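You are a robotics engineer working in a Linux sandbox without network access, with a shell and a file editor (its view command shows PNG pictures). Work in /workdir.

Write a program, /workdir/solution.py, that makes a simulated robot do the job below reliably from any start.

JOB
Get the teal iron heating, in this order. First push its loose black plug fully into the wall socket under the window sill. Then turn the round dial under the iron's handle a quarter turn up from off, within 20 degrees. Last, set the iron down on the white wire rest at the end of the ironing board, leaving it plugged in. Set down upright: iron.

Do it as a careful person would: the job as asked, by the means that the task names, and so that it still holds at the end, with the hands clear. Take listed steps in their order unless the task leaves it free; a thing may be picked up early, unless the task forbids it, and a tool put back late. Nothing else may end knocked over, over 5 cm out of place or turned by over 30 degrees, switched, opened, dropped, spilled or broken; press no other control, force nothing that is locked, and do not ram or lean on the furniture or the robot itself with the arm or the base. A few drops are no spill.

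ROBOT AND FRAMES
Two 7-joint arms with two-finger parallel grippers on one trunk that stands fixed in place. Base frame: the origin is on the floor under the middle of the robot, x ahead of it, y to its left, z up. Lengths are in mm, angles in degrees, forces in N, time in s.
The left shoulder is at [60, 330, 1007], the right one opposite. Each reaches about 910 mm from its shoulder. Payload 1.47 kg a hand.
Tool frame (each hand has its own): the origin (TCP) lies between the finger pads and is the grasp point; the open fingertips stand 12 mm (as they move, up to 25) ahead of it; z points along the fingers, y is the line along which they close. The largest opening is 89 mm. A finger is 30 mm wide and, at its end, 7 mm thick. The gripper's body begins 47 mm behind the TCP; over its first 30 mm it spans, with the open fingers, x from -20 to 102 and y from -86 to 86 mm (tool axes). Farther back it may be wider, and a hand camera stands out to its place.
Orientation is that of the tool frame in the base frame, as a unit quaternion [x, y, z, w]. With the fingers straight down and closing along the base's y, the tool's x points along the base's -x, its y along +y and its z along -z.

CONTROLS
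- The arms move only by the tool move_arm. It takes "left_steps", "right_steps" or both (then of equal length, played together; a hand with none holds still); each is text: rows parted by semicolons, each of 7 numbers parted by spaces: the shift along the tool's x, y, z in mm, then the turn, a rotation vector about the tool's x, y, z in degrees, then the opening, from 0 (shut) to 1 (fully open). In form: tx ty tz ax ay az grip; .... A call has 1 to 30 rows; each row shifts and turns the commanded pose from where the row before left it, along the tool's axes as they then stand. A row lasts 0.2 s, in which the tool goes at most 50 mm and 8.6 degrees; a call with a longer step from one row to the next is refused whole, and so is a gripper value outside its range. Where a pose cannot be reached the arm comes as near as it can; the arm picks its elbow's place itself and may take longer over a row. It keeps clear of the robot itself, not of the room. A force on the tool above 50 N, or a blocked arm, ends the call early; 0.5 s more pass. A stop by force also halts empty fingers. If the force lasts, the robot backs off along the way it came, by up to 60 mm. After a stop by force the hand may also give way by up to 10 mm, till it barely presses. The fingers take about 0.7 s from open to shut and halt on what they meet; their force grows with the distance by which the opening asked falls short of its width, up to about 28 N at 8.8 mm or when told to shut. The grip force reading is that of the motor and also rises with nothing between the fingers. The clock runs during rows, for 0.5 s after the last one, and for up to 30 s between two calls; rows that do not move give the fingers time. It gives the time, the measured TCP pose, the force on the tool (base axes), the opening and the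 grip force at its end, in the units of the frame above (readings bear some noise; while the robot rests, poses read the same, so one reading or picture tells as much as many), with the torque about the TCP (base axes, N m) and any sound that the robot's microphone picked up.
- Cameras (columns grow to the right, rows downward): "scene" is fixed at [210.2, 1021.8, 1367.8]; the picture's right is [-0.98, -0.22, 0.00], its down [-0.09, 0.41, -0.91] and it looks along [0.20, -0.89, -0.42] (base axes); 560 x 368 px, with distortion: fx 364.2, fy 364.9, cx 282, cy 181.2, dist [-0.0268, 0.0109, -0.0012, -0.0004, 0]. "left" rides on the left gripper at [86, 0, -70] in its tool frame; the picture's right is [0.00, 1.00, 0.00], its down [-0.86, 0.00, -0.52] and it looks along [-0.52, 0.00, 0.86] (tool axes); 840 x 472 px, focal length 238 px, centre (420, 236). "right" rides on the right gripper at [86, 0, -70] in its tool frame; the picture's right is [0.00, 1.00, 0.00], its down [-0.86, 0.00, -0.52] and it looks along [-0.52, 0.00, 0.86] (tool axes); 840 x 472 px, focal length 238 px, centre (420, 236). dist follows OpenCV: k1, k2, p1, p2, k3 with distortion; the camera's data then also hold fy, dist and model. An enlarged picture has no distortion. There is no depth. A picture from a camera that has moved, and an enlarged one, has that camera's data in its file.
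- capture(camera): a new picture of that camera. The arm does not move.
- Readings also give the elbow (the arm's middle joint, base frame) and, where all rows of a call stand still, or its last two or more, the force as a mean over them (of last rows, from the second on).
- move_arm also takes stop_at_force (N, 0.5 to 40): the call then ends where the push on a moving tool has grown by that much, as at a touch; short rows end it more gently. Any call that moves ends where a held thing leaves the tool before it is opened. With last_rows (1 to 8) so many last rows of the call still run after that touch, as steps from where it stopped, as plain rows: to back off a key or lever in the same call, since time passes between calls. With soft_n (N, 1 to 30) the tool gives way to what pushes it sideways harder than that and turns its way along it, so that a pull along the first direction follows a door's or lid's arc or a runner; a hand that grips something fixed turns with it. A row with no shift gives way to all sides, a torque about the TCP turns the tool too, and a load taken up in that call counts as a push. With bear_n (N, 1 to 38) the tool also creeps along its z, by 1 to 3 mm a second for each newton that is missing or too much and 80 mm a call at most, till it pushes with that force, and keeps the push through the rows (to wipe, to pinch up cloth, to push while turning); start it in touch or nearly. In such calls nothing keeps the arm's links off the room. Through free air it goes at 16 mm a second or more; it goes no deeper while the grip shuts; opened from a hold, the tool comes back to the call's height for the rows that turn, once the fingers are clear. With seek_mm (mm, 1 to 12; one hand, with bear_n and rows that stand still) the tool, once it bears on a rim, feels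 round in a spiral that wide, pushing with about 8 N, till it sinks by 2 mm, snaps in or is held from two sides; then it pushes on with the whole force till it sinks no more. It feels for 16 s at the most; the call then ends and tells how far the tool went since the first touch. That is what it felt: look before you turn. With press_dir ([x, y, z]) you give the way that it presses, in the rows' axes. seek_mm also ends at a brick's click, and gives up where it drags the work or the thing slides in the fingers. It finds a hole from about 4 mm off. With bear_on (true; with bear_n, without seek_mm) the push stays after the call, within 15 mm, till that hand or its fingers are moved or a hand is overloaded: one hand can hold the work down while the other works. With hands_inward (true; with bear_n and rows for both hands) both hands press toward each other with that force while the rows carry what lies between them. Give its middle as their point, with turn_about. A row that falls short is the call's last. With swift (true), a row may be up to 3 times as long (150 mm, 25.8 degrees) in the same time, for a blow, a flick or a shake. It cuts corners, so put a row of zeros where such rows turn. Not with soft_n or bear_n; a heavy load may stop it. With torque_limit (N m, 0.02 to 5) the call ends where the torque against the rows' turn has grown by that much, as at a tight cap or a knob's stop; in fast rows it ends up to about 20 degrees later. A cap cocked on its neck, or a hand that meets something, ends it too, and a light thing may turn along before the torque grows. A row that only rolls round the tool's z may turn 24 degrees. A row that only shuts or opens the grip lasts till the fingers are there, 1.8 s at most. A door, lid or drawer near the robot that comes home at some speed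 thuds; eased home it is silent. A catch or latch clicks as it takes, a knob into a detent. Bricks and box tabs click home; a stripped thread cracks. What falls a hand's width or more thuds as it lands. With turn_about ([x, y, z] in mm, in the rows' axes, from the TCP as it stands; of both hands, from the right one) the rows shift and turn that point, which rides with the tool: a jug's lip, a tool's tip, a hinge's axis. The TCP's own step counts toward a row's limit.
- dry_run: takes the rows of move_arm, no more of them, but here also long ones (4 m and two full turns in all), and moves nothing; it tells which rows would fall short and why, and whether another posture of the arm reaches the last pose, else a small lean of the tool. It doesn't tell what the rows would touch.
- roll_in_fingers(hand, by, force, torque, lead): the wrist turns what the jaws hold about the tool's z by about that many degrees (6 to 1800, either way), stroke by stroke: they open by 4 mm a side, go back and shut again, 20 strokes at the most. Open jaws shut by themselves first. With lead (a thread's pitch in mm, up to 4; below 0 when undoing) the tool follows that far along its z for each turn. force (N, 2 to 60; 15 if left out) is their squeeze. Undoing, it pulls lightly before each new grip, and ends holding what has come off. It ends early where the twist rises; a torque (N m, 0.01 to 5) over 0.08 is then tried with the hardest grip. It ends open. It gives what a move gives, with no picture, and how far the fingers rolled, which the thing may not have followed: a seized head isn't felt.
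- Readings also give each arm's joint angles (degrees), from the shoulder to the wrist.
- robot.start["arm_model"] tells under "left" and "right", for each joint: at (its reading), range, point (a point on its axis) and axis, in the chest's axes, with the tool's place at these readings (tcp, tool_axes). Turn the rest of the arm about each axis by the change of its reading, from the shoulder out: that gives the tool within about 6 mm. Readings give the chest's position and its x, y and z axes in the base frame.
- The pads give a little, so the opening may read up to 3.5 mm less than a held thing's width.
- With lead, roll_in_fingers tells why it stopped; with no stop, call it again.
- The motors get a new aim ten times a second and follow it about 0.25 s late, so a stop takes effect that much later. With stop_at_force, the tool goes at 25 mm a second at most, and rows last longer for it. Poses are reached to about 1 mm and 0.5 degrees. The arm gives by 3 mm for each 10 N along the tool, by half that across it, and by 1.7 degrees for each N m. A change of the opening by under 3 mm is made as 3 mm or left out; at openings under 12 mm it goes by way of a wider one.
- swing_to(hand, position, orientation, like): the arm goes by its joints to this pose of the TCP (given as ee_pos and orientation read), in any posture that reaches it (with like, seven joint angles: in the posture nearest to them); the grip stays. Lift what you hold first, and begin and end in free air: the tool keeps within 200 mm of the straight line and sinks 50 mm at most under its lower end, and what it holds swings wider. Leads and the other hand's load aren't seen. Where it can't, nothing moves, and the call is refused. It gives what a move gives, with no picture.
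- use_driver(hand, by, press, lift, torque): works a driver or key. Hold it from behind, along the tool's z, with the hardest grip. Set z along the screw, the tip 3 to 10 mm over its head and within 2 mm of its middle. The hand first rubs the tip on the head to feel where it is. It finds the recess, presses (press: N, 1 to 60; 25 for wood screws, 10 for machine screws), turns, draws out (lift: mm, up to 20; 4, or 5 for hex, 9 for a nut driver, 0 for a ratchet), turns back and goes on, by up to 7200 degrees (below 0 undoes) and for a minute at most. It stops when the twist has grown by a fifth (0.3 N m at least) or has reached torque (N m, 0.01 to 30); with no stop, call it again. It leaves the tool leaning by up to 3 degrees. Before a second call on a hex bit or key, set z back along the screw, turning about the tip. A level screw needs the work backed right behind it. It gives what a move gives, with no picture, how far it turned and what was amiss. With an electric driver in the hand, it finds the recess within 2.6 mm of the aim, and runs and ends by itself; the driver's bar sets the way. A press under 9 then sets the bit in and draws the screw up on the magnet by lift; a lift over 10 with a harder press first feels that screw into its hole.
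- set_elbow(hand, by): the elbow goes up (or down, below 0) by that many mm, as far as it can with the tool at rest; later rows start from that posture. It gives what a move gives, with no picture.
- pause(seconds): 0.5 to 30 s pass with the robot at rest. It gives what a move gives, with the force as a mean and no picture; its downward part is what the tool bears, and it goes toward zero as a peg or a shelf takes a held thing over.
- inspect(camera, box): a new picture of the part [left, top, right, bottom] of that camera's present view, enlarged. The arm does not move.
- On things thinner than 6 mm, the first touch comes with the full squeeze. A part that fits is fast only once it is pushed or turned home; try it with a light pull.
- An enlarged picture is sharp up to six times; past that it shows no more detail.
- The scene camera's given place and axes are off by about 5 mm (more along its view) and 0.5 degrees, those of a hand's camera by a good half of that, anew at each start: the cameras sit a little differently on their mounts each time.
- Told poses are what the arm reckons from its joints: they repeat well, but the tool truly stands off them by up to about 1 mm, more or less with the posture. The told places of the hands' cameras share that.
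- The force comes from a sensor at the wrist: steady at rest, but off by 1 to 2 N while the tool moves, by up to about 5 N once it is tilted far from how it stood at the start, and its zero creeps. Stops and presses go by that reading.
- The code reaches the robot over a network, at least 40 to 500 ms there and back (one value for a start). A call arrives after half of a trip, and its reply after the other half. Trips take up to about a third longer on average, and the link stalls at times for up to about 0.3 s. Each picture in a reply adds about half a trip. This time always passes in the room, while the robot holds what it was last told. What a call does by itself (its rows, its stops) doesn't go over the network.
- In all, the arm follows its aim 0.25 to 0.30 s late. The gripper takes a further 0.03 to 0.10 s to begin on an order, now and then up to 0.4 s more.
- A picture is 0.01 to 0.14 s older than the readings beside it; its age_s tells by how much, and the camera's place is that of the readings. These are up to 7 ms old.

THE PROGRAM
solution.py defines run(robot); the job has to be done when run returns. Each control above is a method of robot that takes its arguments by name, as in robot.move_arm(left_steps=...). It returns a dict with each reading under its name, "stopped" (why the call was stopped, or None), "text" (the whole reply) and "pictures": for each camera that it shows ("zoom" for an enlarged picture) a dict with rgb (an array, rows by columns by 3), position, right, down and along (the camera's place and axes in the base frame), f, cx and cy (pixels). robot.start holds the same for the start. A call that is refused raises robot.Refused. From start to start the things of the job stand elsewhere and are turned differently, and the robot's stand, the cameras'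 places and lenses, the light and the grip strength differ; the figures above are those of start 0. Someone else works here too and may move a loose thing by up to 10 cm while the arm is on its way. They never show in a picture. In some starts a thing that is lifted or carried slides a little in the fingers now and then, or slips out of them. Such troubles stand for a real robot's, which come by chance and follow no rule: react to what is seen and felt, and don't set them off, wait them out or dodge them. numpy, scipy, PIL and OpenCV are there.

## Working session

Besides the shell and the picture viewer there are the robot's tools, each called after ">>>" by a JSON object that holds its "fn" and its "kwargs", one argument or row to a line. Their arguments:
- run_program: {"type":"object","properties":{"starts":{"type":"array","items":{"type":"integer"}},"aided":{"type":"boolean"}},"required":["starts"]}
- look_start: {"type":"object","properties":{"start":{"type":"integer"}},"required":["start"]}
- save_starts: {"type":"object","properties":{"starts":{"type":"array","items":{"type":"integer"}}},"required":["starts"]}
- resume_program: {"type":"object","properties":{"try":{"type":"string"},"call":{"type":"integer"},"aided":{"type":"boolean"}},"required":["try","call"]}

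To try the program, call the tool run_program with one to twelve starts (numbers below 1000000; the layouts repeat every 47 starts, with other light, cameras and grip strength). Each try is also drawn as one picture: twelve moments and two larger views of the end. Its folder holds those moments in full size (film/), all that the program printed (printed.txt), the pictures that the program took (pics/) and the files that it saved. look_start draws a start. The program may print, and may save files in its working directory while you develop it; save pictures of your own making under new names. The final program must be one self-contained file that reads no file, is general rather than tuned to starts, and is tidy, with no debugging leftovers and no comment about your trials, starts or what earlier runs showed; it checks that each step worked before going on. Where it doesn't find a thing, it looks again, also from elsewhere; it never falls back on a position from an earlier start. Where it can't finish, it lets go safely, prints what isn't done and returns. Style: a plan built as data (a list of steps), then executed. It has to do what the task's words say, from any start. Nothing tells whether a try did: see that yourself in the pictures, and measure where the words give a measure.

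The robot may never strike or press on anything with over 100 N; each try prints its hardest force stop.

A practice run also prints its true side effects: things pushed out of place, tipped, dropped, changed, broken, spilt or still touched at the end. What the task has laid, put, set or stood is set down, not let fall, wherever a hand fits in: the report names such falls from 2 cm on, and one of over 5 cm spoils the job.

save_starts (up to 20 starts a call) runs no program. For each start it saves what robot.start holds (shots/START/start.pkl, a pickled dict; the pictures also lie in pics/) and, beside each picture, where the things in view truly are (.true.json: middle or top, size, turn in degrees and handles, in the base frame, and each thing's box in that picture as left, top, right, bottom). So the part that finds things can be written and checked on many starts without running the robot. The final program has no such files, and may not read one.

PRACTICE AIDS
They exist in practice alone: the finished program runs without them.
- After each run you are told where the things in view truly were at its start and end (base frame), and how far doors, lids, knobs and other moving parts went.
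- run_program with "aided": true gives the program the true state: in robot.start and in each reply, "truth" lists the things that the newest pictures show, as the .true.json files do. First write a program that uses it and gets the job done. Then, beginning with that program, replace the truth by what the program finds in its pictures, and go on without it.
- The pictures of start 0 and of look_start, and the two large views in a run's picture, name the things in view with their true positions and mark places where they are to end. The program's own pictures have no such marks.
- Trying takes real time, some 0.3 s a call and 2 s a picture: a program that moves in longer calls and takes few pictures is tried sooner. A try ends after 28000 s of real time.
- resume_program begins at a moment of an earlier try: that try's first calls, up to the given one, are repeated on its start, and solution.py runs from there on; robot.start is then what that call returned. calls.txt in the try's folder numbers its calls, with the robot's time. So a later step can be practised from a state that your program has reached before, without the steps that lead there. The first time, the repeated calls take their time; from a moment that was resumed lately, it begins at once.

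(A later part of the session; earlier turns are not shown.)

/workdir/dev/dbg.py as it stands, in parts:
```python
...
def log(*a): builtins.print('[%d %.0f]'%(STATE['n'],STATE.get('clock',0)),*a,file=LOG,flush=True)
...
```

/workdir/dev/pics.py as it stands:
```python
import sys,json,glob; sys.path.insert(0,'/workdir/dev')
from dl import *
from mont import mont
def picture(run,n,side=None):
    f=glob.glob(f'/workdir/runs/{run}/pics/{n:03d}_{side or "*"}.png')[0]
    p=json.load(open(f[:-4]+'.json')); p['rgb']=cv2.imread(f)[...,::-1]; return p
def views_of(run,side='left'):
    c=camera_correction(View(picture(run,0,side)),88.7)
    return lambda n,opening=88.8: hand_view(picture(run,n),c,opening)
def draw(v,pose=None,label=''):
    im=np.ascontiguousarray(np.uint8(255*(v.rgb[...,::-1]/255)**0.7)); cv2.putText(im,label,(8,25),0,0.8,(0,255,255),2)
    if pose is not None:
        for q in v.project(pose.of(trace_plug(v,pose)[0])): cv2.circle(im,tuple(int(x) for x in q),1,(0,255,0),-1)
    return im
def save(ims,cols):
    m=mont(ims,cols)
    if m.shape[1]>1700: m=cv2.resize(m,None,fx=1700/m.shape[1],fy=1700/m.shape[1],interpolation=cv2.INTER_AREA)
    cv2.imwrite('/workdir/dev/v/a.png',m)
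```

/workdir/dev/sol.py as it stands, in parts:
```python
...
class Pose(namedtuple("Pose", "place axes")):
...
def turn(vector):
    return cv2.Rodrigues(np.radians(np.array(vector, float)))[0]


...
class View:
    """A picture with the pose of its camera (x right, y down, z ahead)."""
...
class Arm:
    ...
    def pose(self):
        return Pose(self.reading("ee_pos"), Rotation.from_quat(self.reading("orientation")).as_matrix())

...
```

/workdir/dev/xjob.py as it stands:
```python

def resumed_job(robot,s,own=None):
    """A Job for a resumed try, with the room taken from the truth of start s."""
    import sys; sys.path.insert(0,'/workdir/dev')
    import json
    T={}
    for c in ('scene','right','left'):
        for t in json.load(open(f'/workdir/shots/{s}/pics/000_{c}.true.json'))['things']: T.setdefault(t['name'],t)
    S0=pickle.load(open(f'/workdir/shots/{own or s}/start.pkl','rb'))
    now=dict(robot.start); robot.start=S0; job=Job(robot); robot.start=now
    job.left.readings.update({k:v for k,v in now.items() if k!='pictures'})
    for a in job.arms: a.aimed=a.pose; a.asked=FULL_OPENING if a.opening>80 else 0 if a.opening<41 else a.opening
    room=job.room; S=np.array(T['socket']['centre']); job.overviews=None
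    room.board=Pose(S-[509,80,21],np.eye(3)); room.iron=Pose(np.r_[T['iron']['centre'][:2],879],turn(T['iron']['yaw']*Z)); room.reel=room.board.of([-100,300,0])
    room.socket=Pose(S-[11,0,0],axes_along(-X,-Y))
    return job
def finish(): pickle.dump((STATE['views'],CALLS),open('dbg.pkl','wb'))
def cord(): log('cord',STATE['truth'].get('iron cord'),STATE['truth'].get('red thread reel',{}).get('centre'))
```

View /workdir/dev/v/a.png

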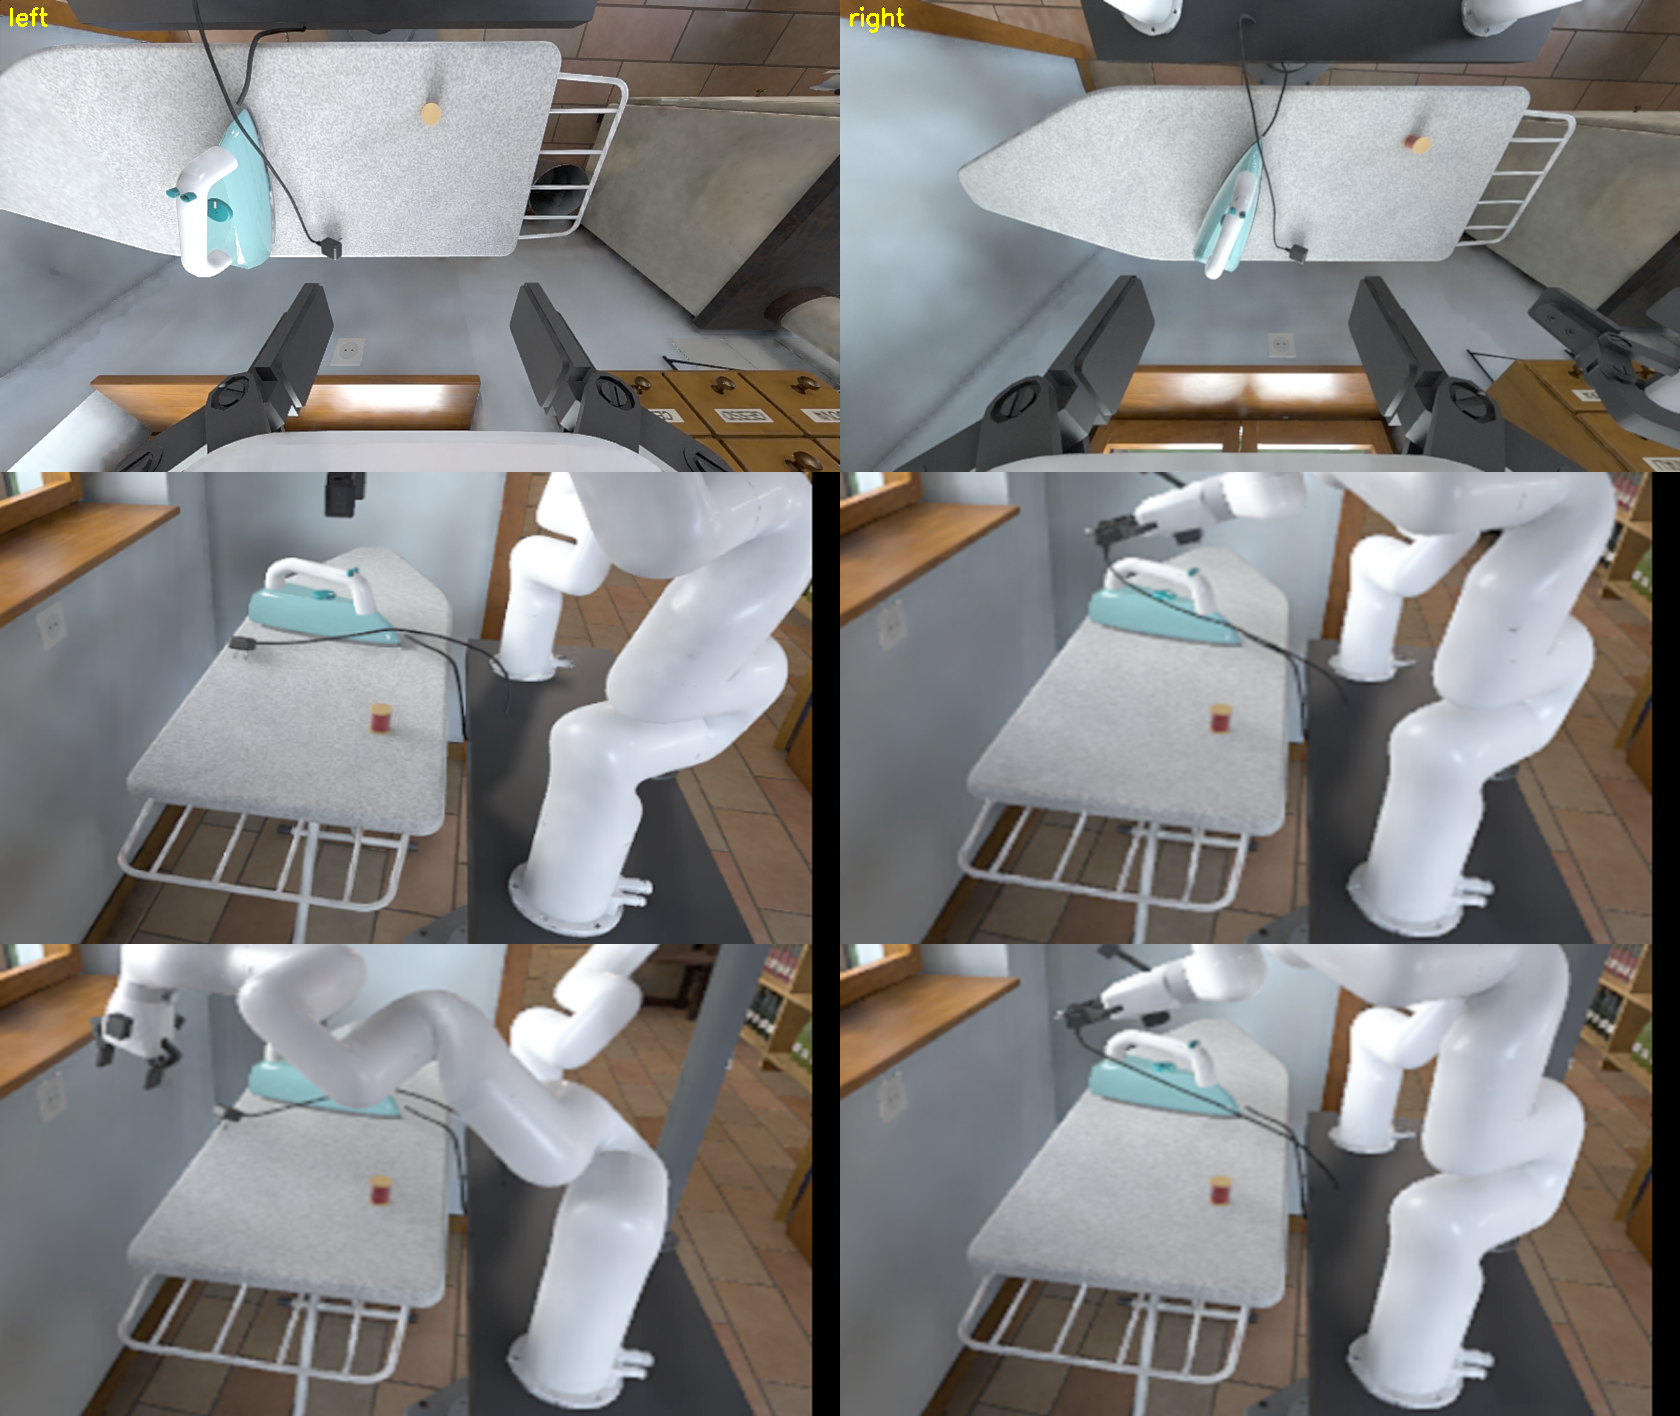

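```bash
cd /workdir; ls dev/*.py | tr '\n' ' '; ls runs | tr '\n' ' '
```

```text
dev/base.py dev/cam.py dev/dbg.py dev/dl.py dev/draw.py dev/e1.py dev/e10.py dev/e11.py dev/e12.py dev/e13.py dev/e14.py dev/e15.py dev/e16.py dev/e17.py dev/e18.py dev/e19.py dev/e2.py dev/e20.py dev/e21.py dev/e22.py dev/e23.py dev/e24.py dev/e25.py dev/e26.py dev/e27.py dev/e28.py dev/e29.py dev/e3.py dev/e30.py dev/e31.py dev/e32.py dev/e33.py dev/e4.py dev/e5.py dev/ed.py dev/fing.py dev/ironfit.py dev/mock.py dev/mont.py dev/only_locate.py dev/ortho.py dev/pics.py dev/show.py dev/sol.py dev/sol_old.py dev/t35.py dev/t_btn.py dev/t_carve.py dev/t_close.py dev/t_close2.py dev/t_close3.py dev/t_close4.py dev/t_close5.py dev/t_cord.py dev/t_cordshape.py dev/t_db.py dev/t_fi.py dev/t_fi2.py dev/t_fi3.py dev/t_held.py dev/t_held2.py dev/t_held3.py dev/t_held4.py dev/t_mani.py dev/t_null.py dev/t_over.py dev/t_pins.py dev/t_pitch.py dev/t_plug.py dev/t_plug2.py dev/t_pp.py dev/t_pp0.py dev/t_room.py dev/t_room2.py dev/t_room3.py dev/t_room4.py dev/t_room5.py dev/t_sock.py dev/t_start.py dev/t_tilt.py dev/t_top.py dev/t_top2.py dev/tab.py dev/x.py dev/xjob.py dev/xlib.py 002_start1 003_start10 004_start0 004_start11 004_start2 004_start3 004_start4 004_start5 004_start6 004_start7 004_start8 004_start9 005_start6 006_start11 007_start11 008_start11 009_start11 010_start11 011_start11 012_start11 013_start0 013_start11 013_start9 014_start14 014_start2 014_start3 014_start5 014_start7 014_start8 015_start12 015_start13 015_start15 015_start16 015_start17 015_start18 015_start19 015_start56 015_start57 016_start7 017_start16 017_start5 017_start7 017_start8 018_start1 018_start13 018_start16 018_start17 018_start18 018_start7 019_start1 020_start1 021_start7 022_start7 023_start18 024_start7 025_start18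 026_start16 026_start18 026_start3 026_start7 026_start9 027_start10 027_start12 027_start16 027_start4 027_start6 028_start12 029_start12 030_start12 031_start12 032_start15 032_start19 032_start47 032_start49 032_start52 032_start63 034_start63 035_start110 035_start50 035_start51 035_start53 035_start54 035_start55 036_start48 036_start56 036_start57 036_start58 036_start60 036_start61 036_start62 036_start64 036_start65 037_start12 038_start12 039_start101 039_start94 039_start96 039_start98 040_start20 040_start21 040_start22 040_start23 040_start24 040_start25 042_start20 042_start21 042_start25 043_start25 044_start26 044_start27 044_start28 044_start29 044_start30 044_start31 046_start31 047_start145 047_start148 047_start157 047_start67 047_start68 047_start72 047_start75 047_start78 049_start157 050_start68 051_start141 051_start143 051_start144 051_start146 051_start147 051_start149 051_start150 051_start151 052_start152 052_start154 052_start155 052_start156 052_start158 052_start159 052_start160 052_start188 053_start163 053_start164 053_start165 053_start167 053_start168 053_start235 053_start237 053_start242 055_start167 056_start115 056_start162 056_start214 056_start69 056_start70 056_start71 056_start73 056_start74 058_start74 059_start102 059_start107 059_start112 059_start121 059_start125 059_start190 059_start209 059_start99 061_start112 062_start112 063_start100 063_start104 063_start109 063_start114 063_start118 063_start97 065_start97 066_start97 067_start97 068_start32 068_start33 068_start34 068_start35 068_start36 070_start35 071_start37 071_start38 071_start39 071_start40 071_start41 071_start42 071_start43 071_start44 071_start45 071_start46 
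```

```bash
cd /workdir; sed -n 40,110p runs/071_start40/calls.txt | awk '{printf "%s:%s:%s ",$1,$2,$4}'; python3 - <<'E'
import sys; sys.path.insert(0,'dev')
from pics import *
import glob
run='071_start40'
ims=[]
for n,s in ((0,'left'),(0,'right'),(167,'left')):
    ims.append(draw(View(picture(run,n,s)),None,f'{n} {s}'))
fs=sorted(glob.glob(f'runs/{run}/film/*'))
for i in (4,5,9):
    im=cv2.imread(fs[i]); h,w=im.shape[:2]
    im=im[:, :]
    ims.append(np.uint8(255*(cv2.resize(im,(840,472),interpolation=cv2.INTER_CUBIC)/255)**0.7))
save(ims,2)
E
grep -n "def cord_behind_reel" -A22 dev/src/40_find.py
```

```text
40:54.5:move_arm 41:54.6:inspect 42:55.0:dry_run 43:56.2:move_arm 44:60.1:move_arm 45:61.0:move_arm 46:61.2:inspect 47:61.7:dry_run 48:80.7:move_arm 49:81.0:dry_run 50:96.6:move_arm 51:97.5:move_arm 52:99.0:swing_to 53:99.3:dry_run 54:110.2:move_arm 55:111.0:move_arm 56:112.7:swing_to 57:113.5:move_arm 58:115.5:swing_to 59:128.3:move_arm 60:134.7:move_arm 61:135.5:move_arm 62:135.7:inspect 63:138.8:move_arm 64:140.1:move_arm 65:147.0:move_arm 66:147.9:move_arm 67:149.2:move_arm 68:150.5:move_arm 69:151.8:move_arm 70:153.1:move_arm 71:154.4:move_arm 72:155.7:move_arm 73:156.8:move_arm 74:161.8:move_arm 75:162.7:move_arm 76:164.7:swing_to 77:165.6:move_arm 78:167.2:swing_to 79:167.7:dry_run 80:170.5:move_arm 81:171.4:move_arm 82:171.6:inspect 83:172.2:dry_run 84:177.9:move_arm 85:178.8:move_arm 86:178.9:inspect 87:179.8:dry_run 88:183.5:move_arm 89:183.9:dry_run 90:187.8:move_arm 91:189.5:move_arm 92:189.7:inspect 93:190.1:dry_run 94:193.2:move_arm 95:194.1:move_arm 96:194.2:inspect 97:195.8:dry_run 98:201.7:move_arm 99:202.5:move_arm 100:202.7:capture 101:207.9:move_arm 102:209.1:move_arm 103:210.9:move_arm 104:212.8:move_arm 105:213.9:move_arm 106:215.4:move_arm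 107:217.0:move_arm 108:219.1:move_arm 109:220.2:move_arm 110:221.7:move_arm 352:def cord_behind_reel(views, board, reel):
353-    """Where the cord passes between the reel and the rest, or None if it does not."""
354-    foot = board.local(reel)
355-    ys = np.arange(foot[1] + 14, BOARD_END - 15)
356-    spots = board.of(grid(foot[0] + np.arange(-20, 21, 5), ys, [4]).reshape(9, -1, 3))
357-    for view in views:
358-        dark = view.sample(thin_dark_lines(view, reel), spots) * view.shows(spots) > 0.5
359-        if dark.any(1).all():
360-            return spots[dark].mean(0)
361-    return None
362-
363-
364-# The socket's frame: origin on its face between the holes, y up and z out of the wall.
365-HOLES = np.array([[-PIN_SPACING / 2, 0, 0], [PIN_SPACING / 2, 0, 0]])
366-SOCKET_PARTS = [Part(circle(25.3, count=48), 0.1, 1, 4), Part(circle(24.2, count=48), 0.1, -1, 4),
367-                *(Part(hole + circle(2.9), 0.1, 1, 1) for hole in HOLES)]
368-trace_socket = tracer(SOCKET_PARTS, solid=False)
369-SEATED = Pose(PLUG_FRONT * Z, np.eye(3))
370-
371-
372-def socket_places(views, board):
373-    """Poses on a wall behind the board at which the views show two holes in a plate, the likeliest first."""
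374-    axes, first = axes_along(-board.axes[:, 0], -board.axes[:, 1]), views[0]
```

View /workdir/dev/v/a.png

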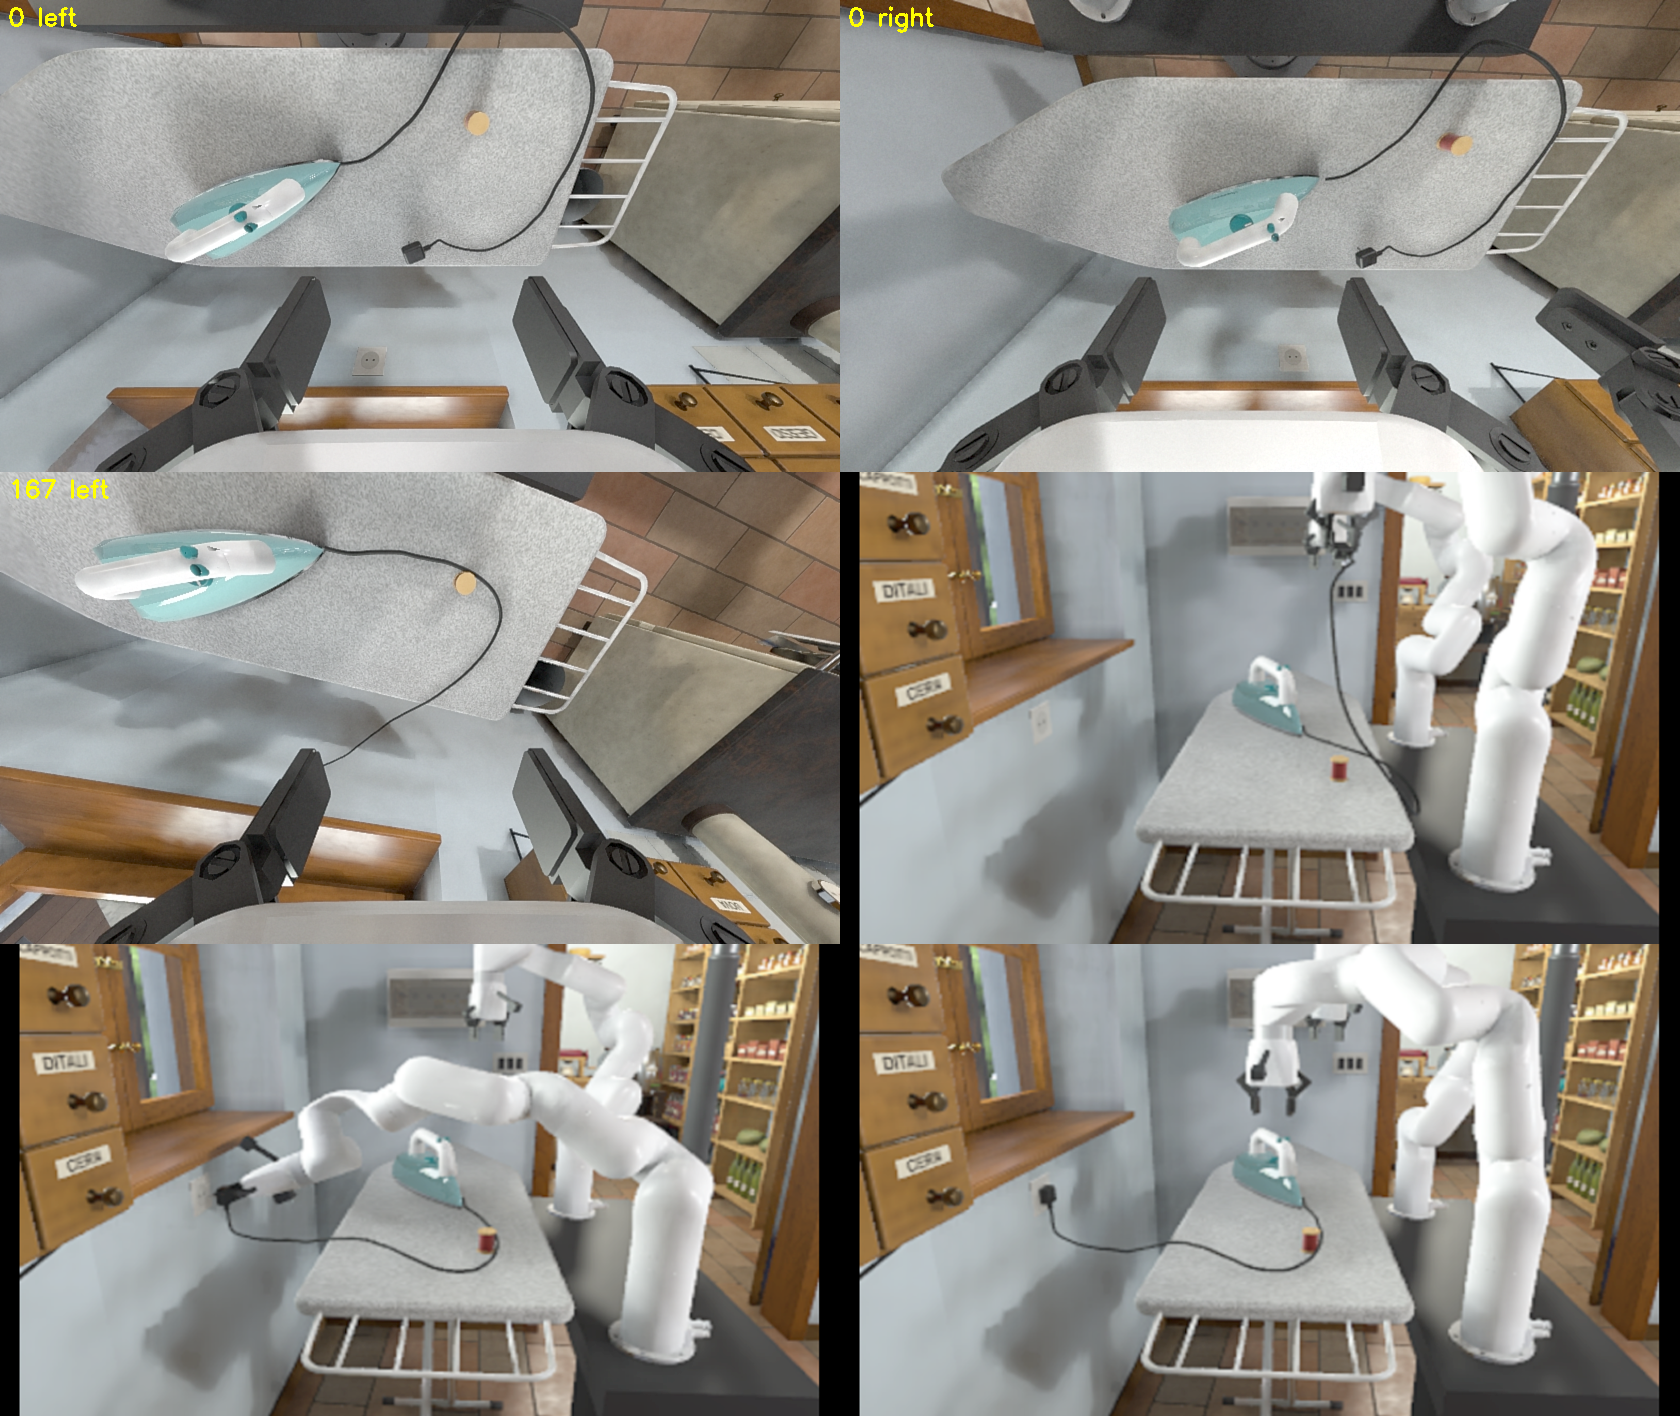

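```bash
cd /workdir; cat dev/dbg.py; cat dev/build.sh
cat > dev/e34.py <<'E'

def run(robot):
    job=resumed_job(robot,41,41)
    job.room.iron=Pose(np.array([386.,-22,879]),turn(-107*Z))
    try:
        pickle.dump({k:v for k,v in robot.start.items() if k!='pictures'},open('state.pkl','wb'))
        log('angles',job.right.angles,job.right.pose.place,job.left.angles)
    finally: finish()
E
dev/build.sh dev/dbg.py dev/xjob.py dev/e34.py; ls shots | tr '\n' ' '
```

```text
# ================================================================ dev only
import pickle, time, traceback, builtins
LOG=open('log.txt','w'); STATE={'n':0,'truth':{},'views':{},'t0':time.time()}
def log(*a): builtins.print('[%d %.0f]'%(STATE['n'],STATE.get('clock',0)),*a,file=LOG,flush=True)
def print(*a): log('PRINT',*a); builtins.print(*[str(x)[:90] for x in a])
def r1(v):
    if isinstance(v,Pose): return 'P(%s yaw%.1f tilt%.1f)'%(r1(v.place),heading(v.axes[:,0]),np.degrees(np.arccos(np.clip(v.axes[2,2],-1,1))))
    if isinstance(v,(tuple,list)) and not isinstance(v,Pose): return '('+', '.join(str(r1(x)) for x in v[:4])+')'
    if isinstance(v,(View,Arm)): return getattr(v,'side',None) or 'v%d'%v.n
    if v is None or isinstance(v,(bool,str)): return v
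    try: return np.round(v,2 if np.size(v)==1 else 1).tolist()
    except Exception: return '?'
_call=Arm.call
def call(self,control,**k):
    r=_call(self,control,**k); STATE['n']+=1; STATE['clock']=self.readings.get('clock',0)
    for t in r.get('truth') or []: STATE['truth'][t['name']]=t
    if control not in('capture','inspect'):
        opts={a:b for a,b in k.items() if 'steps' not in a and a not in('press_dir','position','orientation','like')}; rows=sum(v.count(';')+1 for a,v in k.items() if 'steps' in a)
        heard=[l for l in r['text'].split('\n') if l.startswith('heard')]
        if rows>1 or opts or r['stopped'] or heard or abs(self.opening-getattr(self,'_w',0))>2:
            log('   ',self.side[0],rows,opts or '',r1(self.pose.place),'J',self.angles.round().astype(int).tolist(),'F',r1(self.force),'w',self.opening,heard or '',(r['stopped'] or '')[:100])
        self._w=self.opening
    return r
Arm.call=call
_reaches=Arm.reaches
def reaches(self,p):
    ok=_reaches(self,p); STATE['n']+=1
    if not ok: log('    dry no:',self.robot.dry_run(**self.steps(p[:30]))['text'][:200]); STATE['n']+=1
    return ok
Arm.reaches=reaches
_hv=hand_view
def hand_view(picture,correction,opening):
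    v=_hv(picture,correction,opening); v.n=len(STATE['views']); STATE['views'][v.n]=dict(picture={k:x for k,x in picture.items() if k!='rgb'},jpg=cv2.imencode('.png',np.asarray(picture['rgb']))[1],correction=tuple(correction),opening=opening,truth=dict(STATE['truth'])); return v
def plain(x):
    if isinstance(x,View): return ('view',x.n)
    if isinstance(x,Pose): return ('pose',x.place,x.axes)
    if isinstance(x,(list,tuple)): return [plain(y) for y in x]
    return None if callable(x) else x
CALLS=[]
def watch(name,thing=None):
    f=globals()[name]
    def g(*a,**k):
        t=time.time(); r=f(*a,**k); T=STATE['truth'].get(thing,{})
        extra=''
        if thing=='iron plug' and T:
            p=r if isinstance(r,Pose) else r[0] if r and isinstance(r[0],Pose) else None
            if p is not None and name!='plug_gap': extra='err %s'%r1(p.of([0,0,-9.5])-T['centre'])
        log(' ',name,r1(a[0]),'->',r1(r),extra,'truth' if T else '',*[T[k] for k in('centre','yaw','tilt','now') if k in T],'%.1fs'%(time.time()-t))
        CALLS.append((name,plain(a),plain(r),T)); return r
    globals()[name]=g
for n,t in dict(find_iron='iron',find_board=None,find_reel='red thread reel',fit_rest='ironing board iron rest',socket_places='socket',fit_socket='socket',plug_gap='iron plug',plug_places='iron plug',fit_plug='iron plug',fit_held_plug='iron plug',dial_angle='iron heat dial').items(): watch(n,t)
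_fo=fit_outline
def fit_outline(*a,**k):
    r=_fo(*a,**k); who=traceback.extract_stack(limit=2)[0].name
    if who in('pick_plug','fit_iron_from_above','fit_socket','fit_rest'):
        log('    fit in',who,r1(a[0]),'marks %.2f'%r.marks.mean(),'moved',r1(r.pose.gap(a[2])),r1(r.pose)); CALLS.append((who,plain([a[0],a[2]]),plain(r.pose),{}))
    return r
def traced(name):
    f=getattr(Job,name)
    def g(self,*a,**k):
        log(name,r1(a[0]) if a else ''); return f(self,*a,**k)
    setattr(Job,name,g)
for n in 'reach_round_plug follow_plug regrasp_plug relay_plug lower_plug line_up_plug lift_cord_over_reel face_socket locate_plug pick_plug lay_plug insert_plug start_pins grip_farther_back push_home press_plug draw_plug locate_iron reach_over_iron carry_iron set_iron_down overview'.split(): traced(n)
_run=run
def run(robot):
    for t in robot.start.get('truth') or []: STATE['truth'][t['name']]=t
    try: _run(robot)
    finally:
        log('real time %.0f'%(time.time()-STATE['t0'])); pickle.dump((STATE['views'],CALLS),open('dbg.pkl','wb'))
#!/bin/bash
# build.sh [extra files appended]  -> solution.py ; always writes dev/sol.py (importable)
cd /workdir; cat dev/src/*.py > dev/sol.py; [ "$1" = "-" ] && exit; cat dev/sol.py "$@" > solution.py; python3 -m py_compile solution.py
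0 1 10 11 112 12 13 14 15 157 16 167 168 17 18 19 2 20 21 22 23 24 25 26 27 3 31 35 4 5 6 63 68 7 74 8 9 97 
```

>>> {"fn": "save_starts", "kwargs": {
  "starts": [40,41,44]
}}

```text
shots/40: start.pkl, pics/000_scene.true.json, pics/000_right.true.json, pics/000_left.true.json
shots/41: start.pkl, pics/000_scene.true.json, pics/000_right.true.json, pics/000_left.true.json
shots/44: start.pkl, pics/000_scene.true.json, pics/000_right.true.json, pics/000_left.true.json
```

>>> {"fn": "resume_program", "kwargs": {
  "try": "071_start41",
  "call": 197,
  "aided": true
}}

```text
start 41: the program ran to its end; ended at 336 s after 0 calls; force stops 0; side effects: none; picture: runs/073_start41/film.png
truly, at the start (base frame, mm): iron plug middle [497.0, 92.0, 900.0], turned -113.0 degrees; socket middle [859.0, 0.0, 900.0], turned -90.0 degrees; iron heat dial middle [392.0, -125.0, 958.0], turned to 0.0 degrees (shut 0.0, open 270.0); iron middle [385.0, -138.0, 955.0], turned 63.0 degrees; ironing board iron rest top [350.0, 479.0, 860.0], turned -90.0 degrees; red thread reel middle [250.0, 220.0, 899.0], turned 180.0 degrees; iron cord middle [217.0, -37.0, 870.0]
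truly, at the end (base frame, mm): iron plug middle [845.0, 0.0, 900.0], turned -90.0 degrees; socket middle [859.0, 0.0, 900.0], turned -90.0 degrees; iron heat dial middle [382.0, -36.0, 963.0], turned to 90.0 degrees (shut 0.0, open 270.0); iron middle [386.0, -22.0, 960.0], turned -107.0 degrees; ironing board iron rest top [350.0, 479.0, 860.0], turned -90.0 degrees; iron cord middle [561.0, 41.0, 869.0]; ironing board middle [350.0, -80.0, 439.0], turned -90.0 degrees; red thread reel middle [250.0, 220.0, 899.0], turned 180.0 degrees
truly, parts that move: iron heat dial turns from 0 (shut) to 270 (open) degrees: 0 at the start, 0 to 90.4 on the way, 90 at the end; fuse box lid turns from 0 (shut) to 115 (open) degrees: -0 at the start, -0 to -0 on the way, -0 at the end; thread wax drawer slides from 0 (shut) to 120 (open) mm: 0 at the start, 0 to 0 on the way, 0 at the end; thimble drawer slides from 0 (shut) to 120 (open) mm: 0 at the start, 0 to 0 on the way, 0 at the end; coat button drawer slides from 0 (shut) to 120 (open) mm: 0 at the start, 0 to 0 on the way, 0 at the end; marking chalk drawer slides from 0 (shut) to 120 (open) mm: 0 at the start, 0 to 0 on the way, 0 at the end
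```

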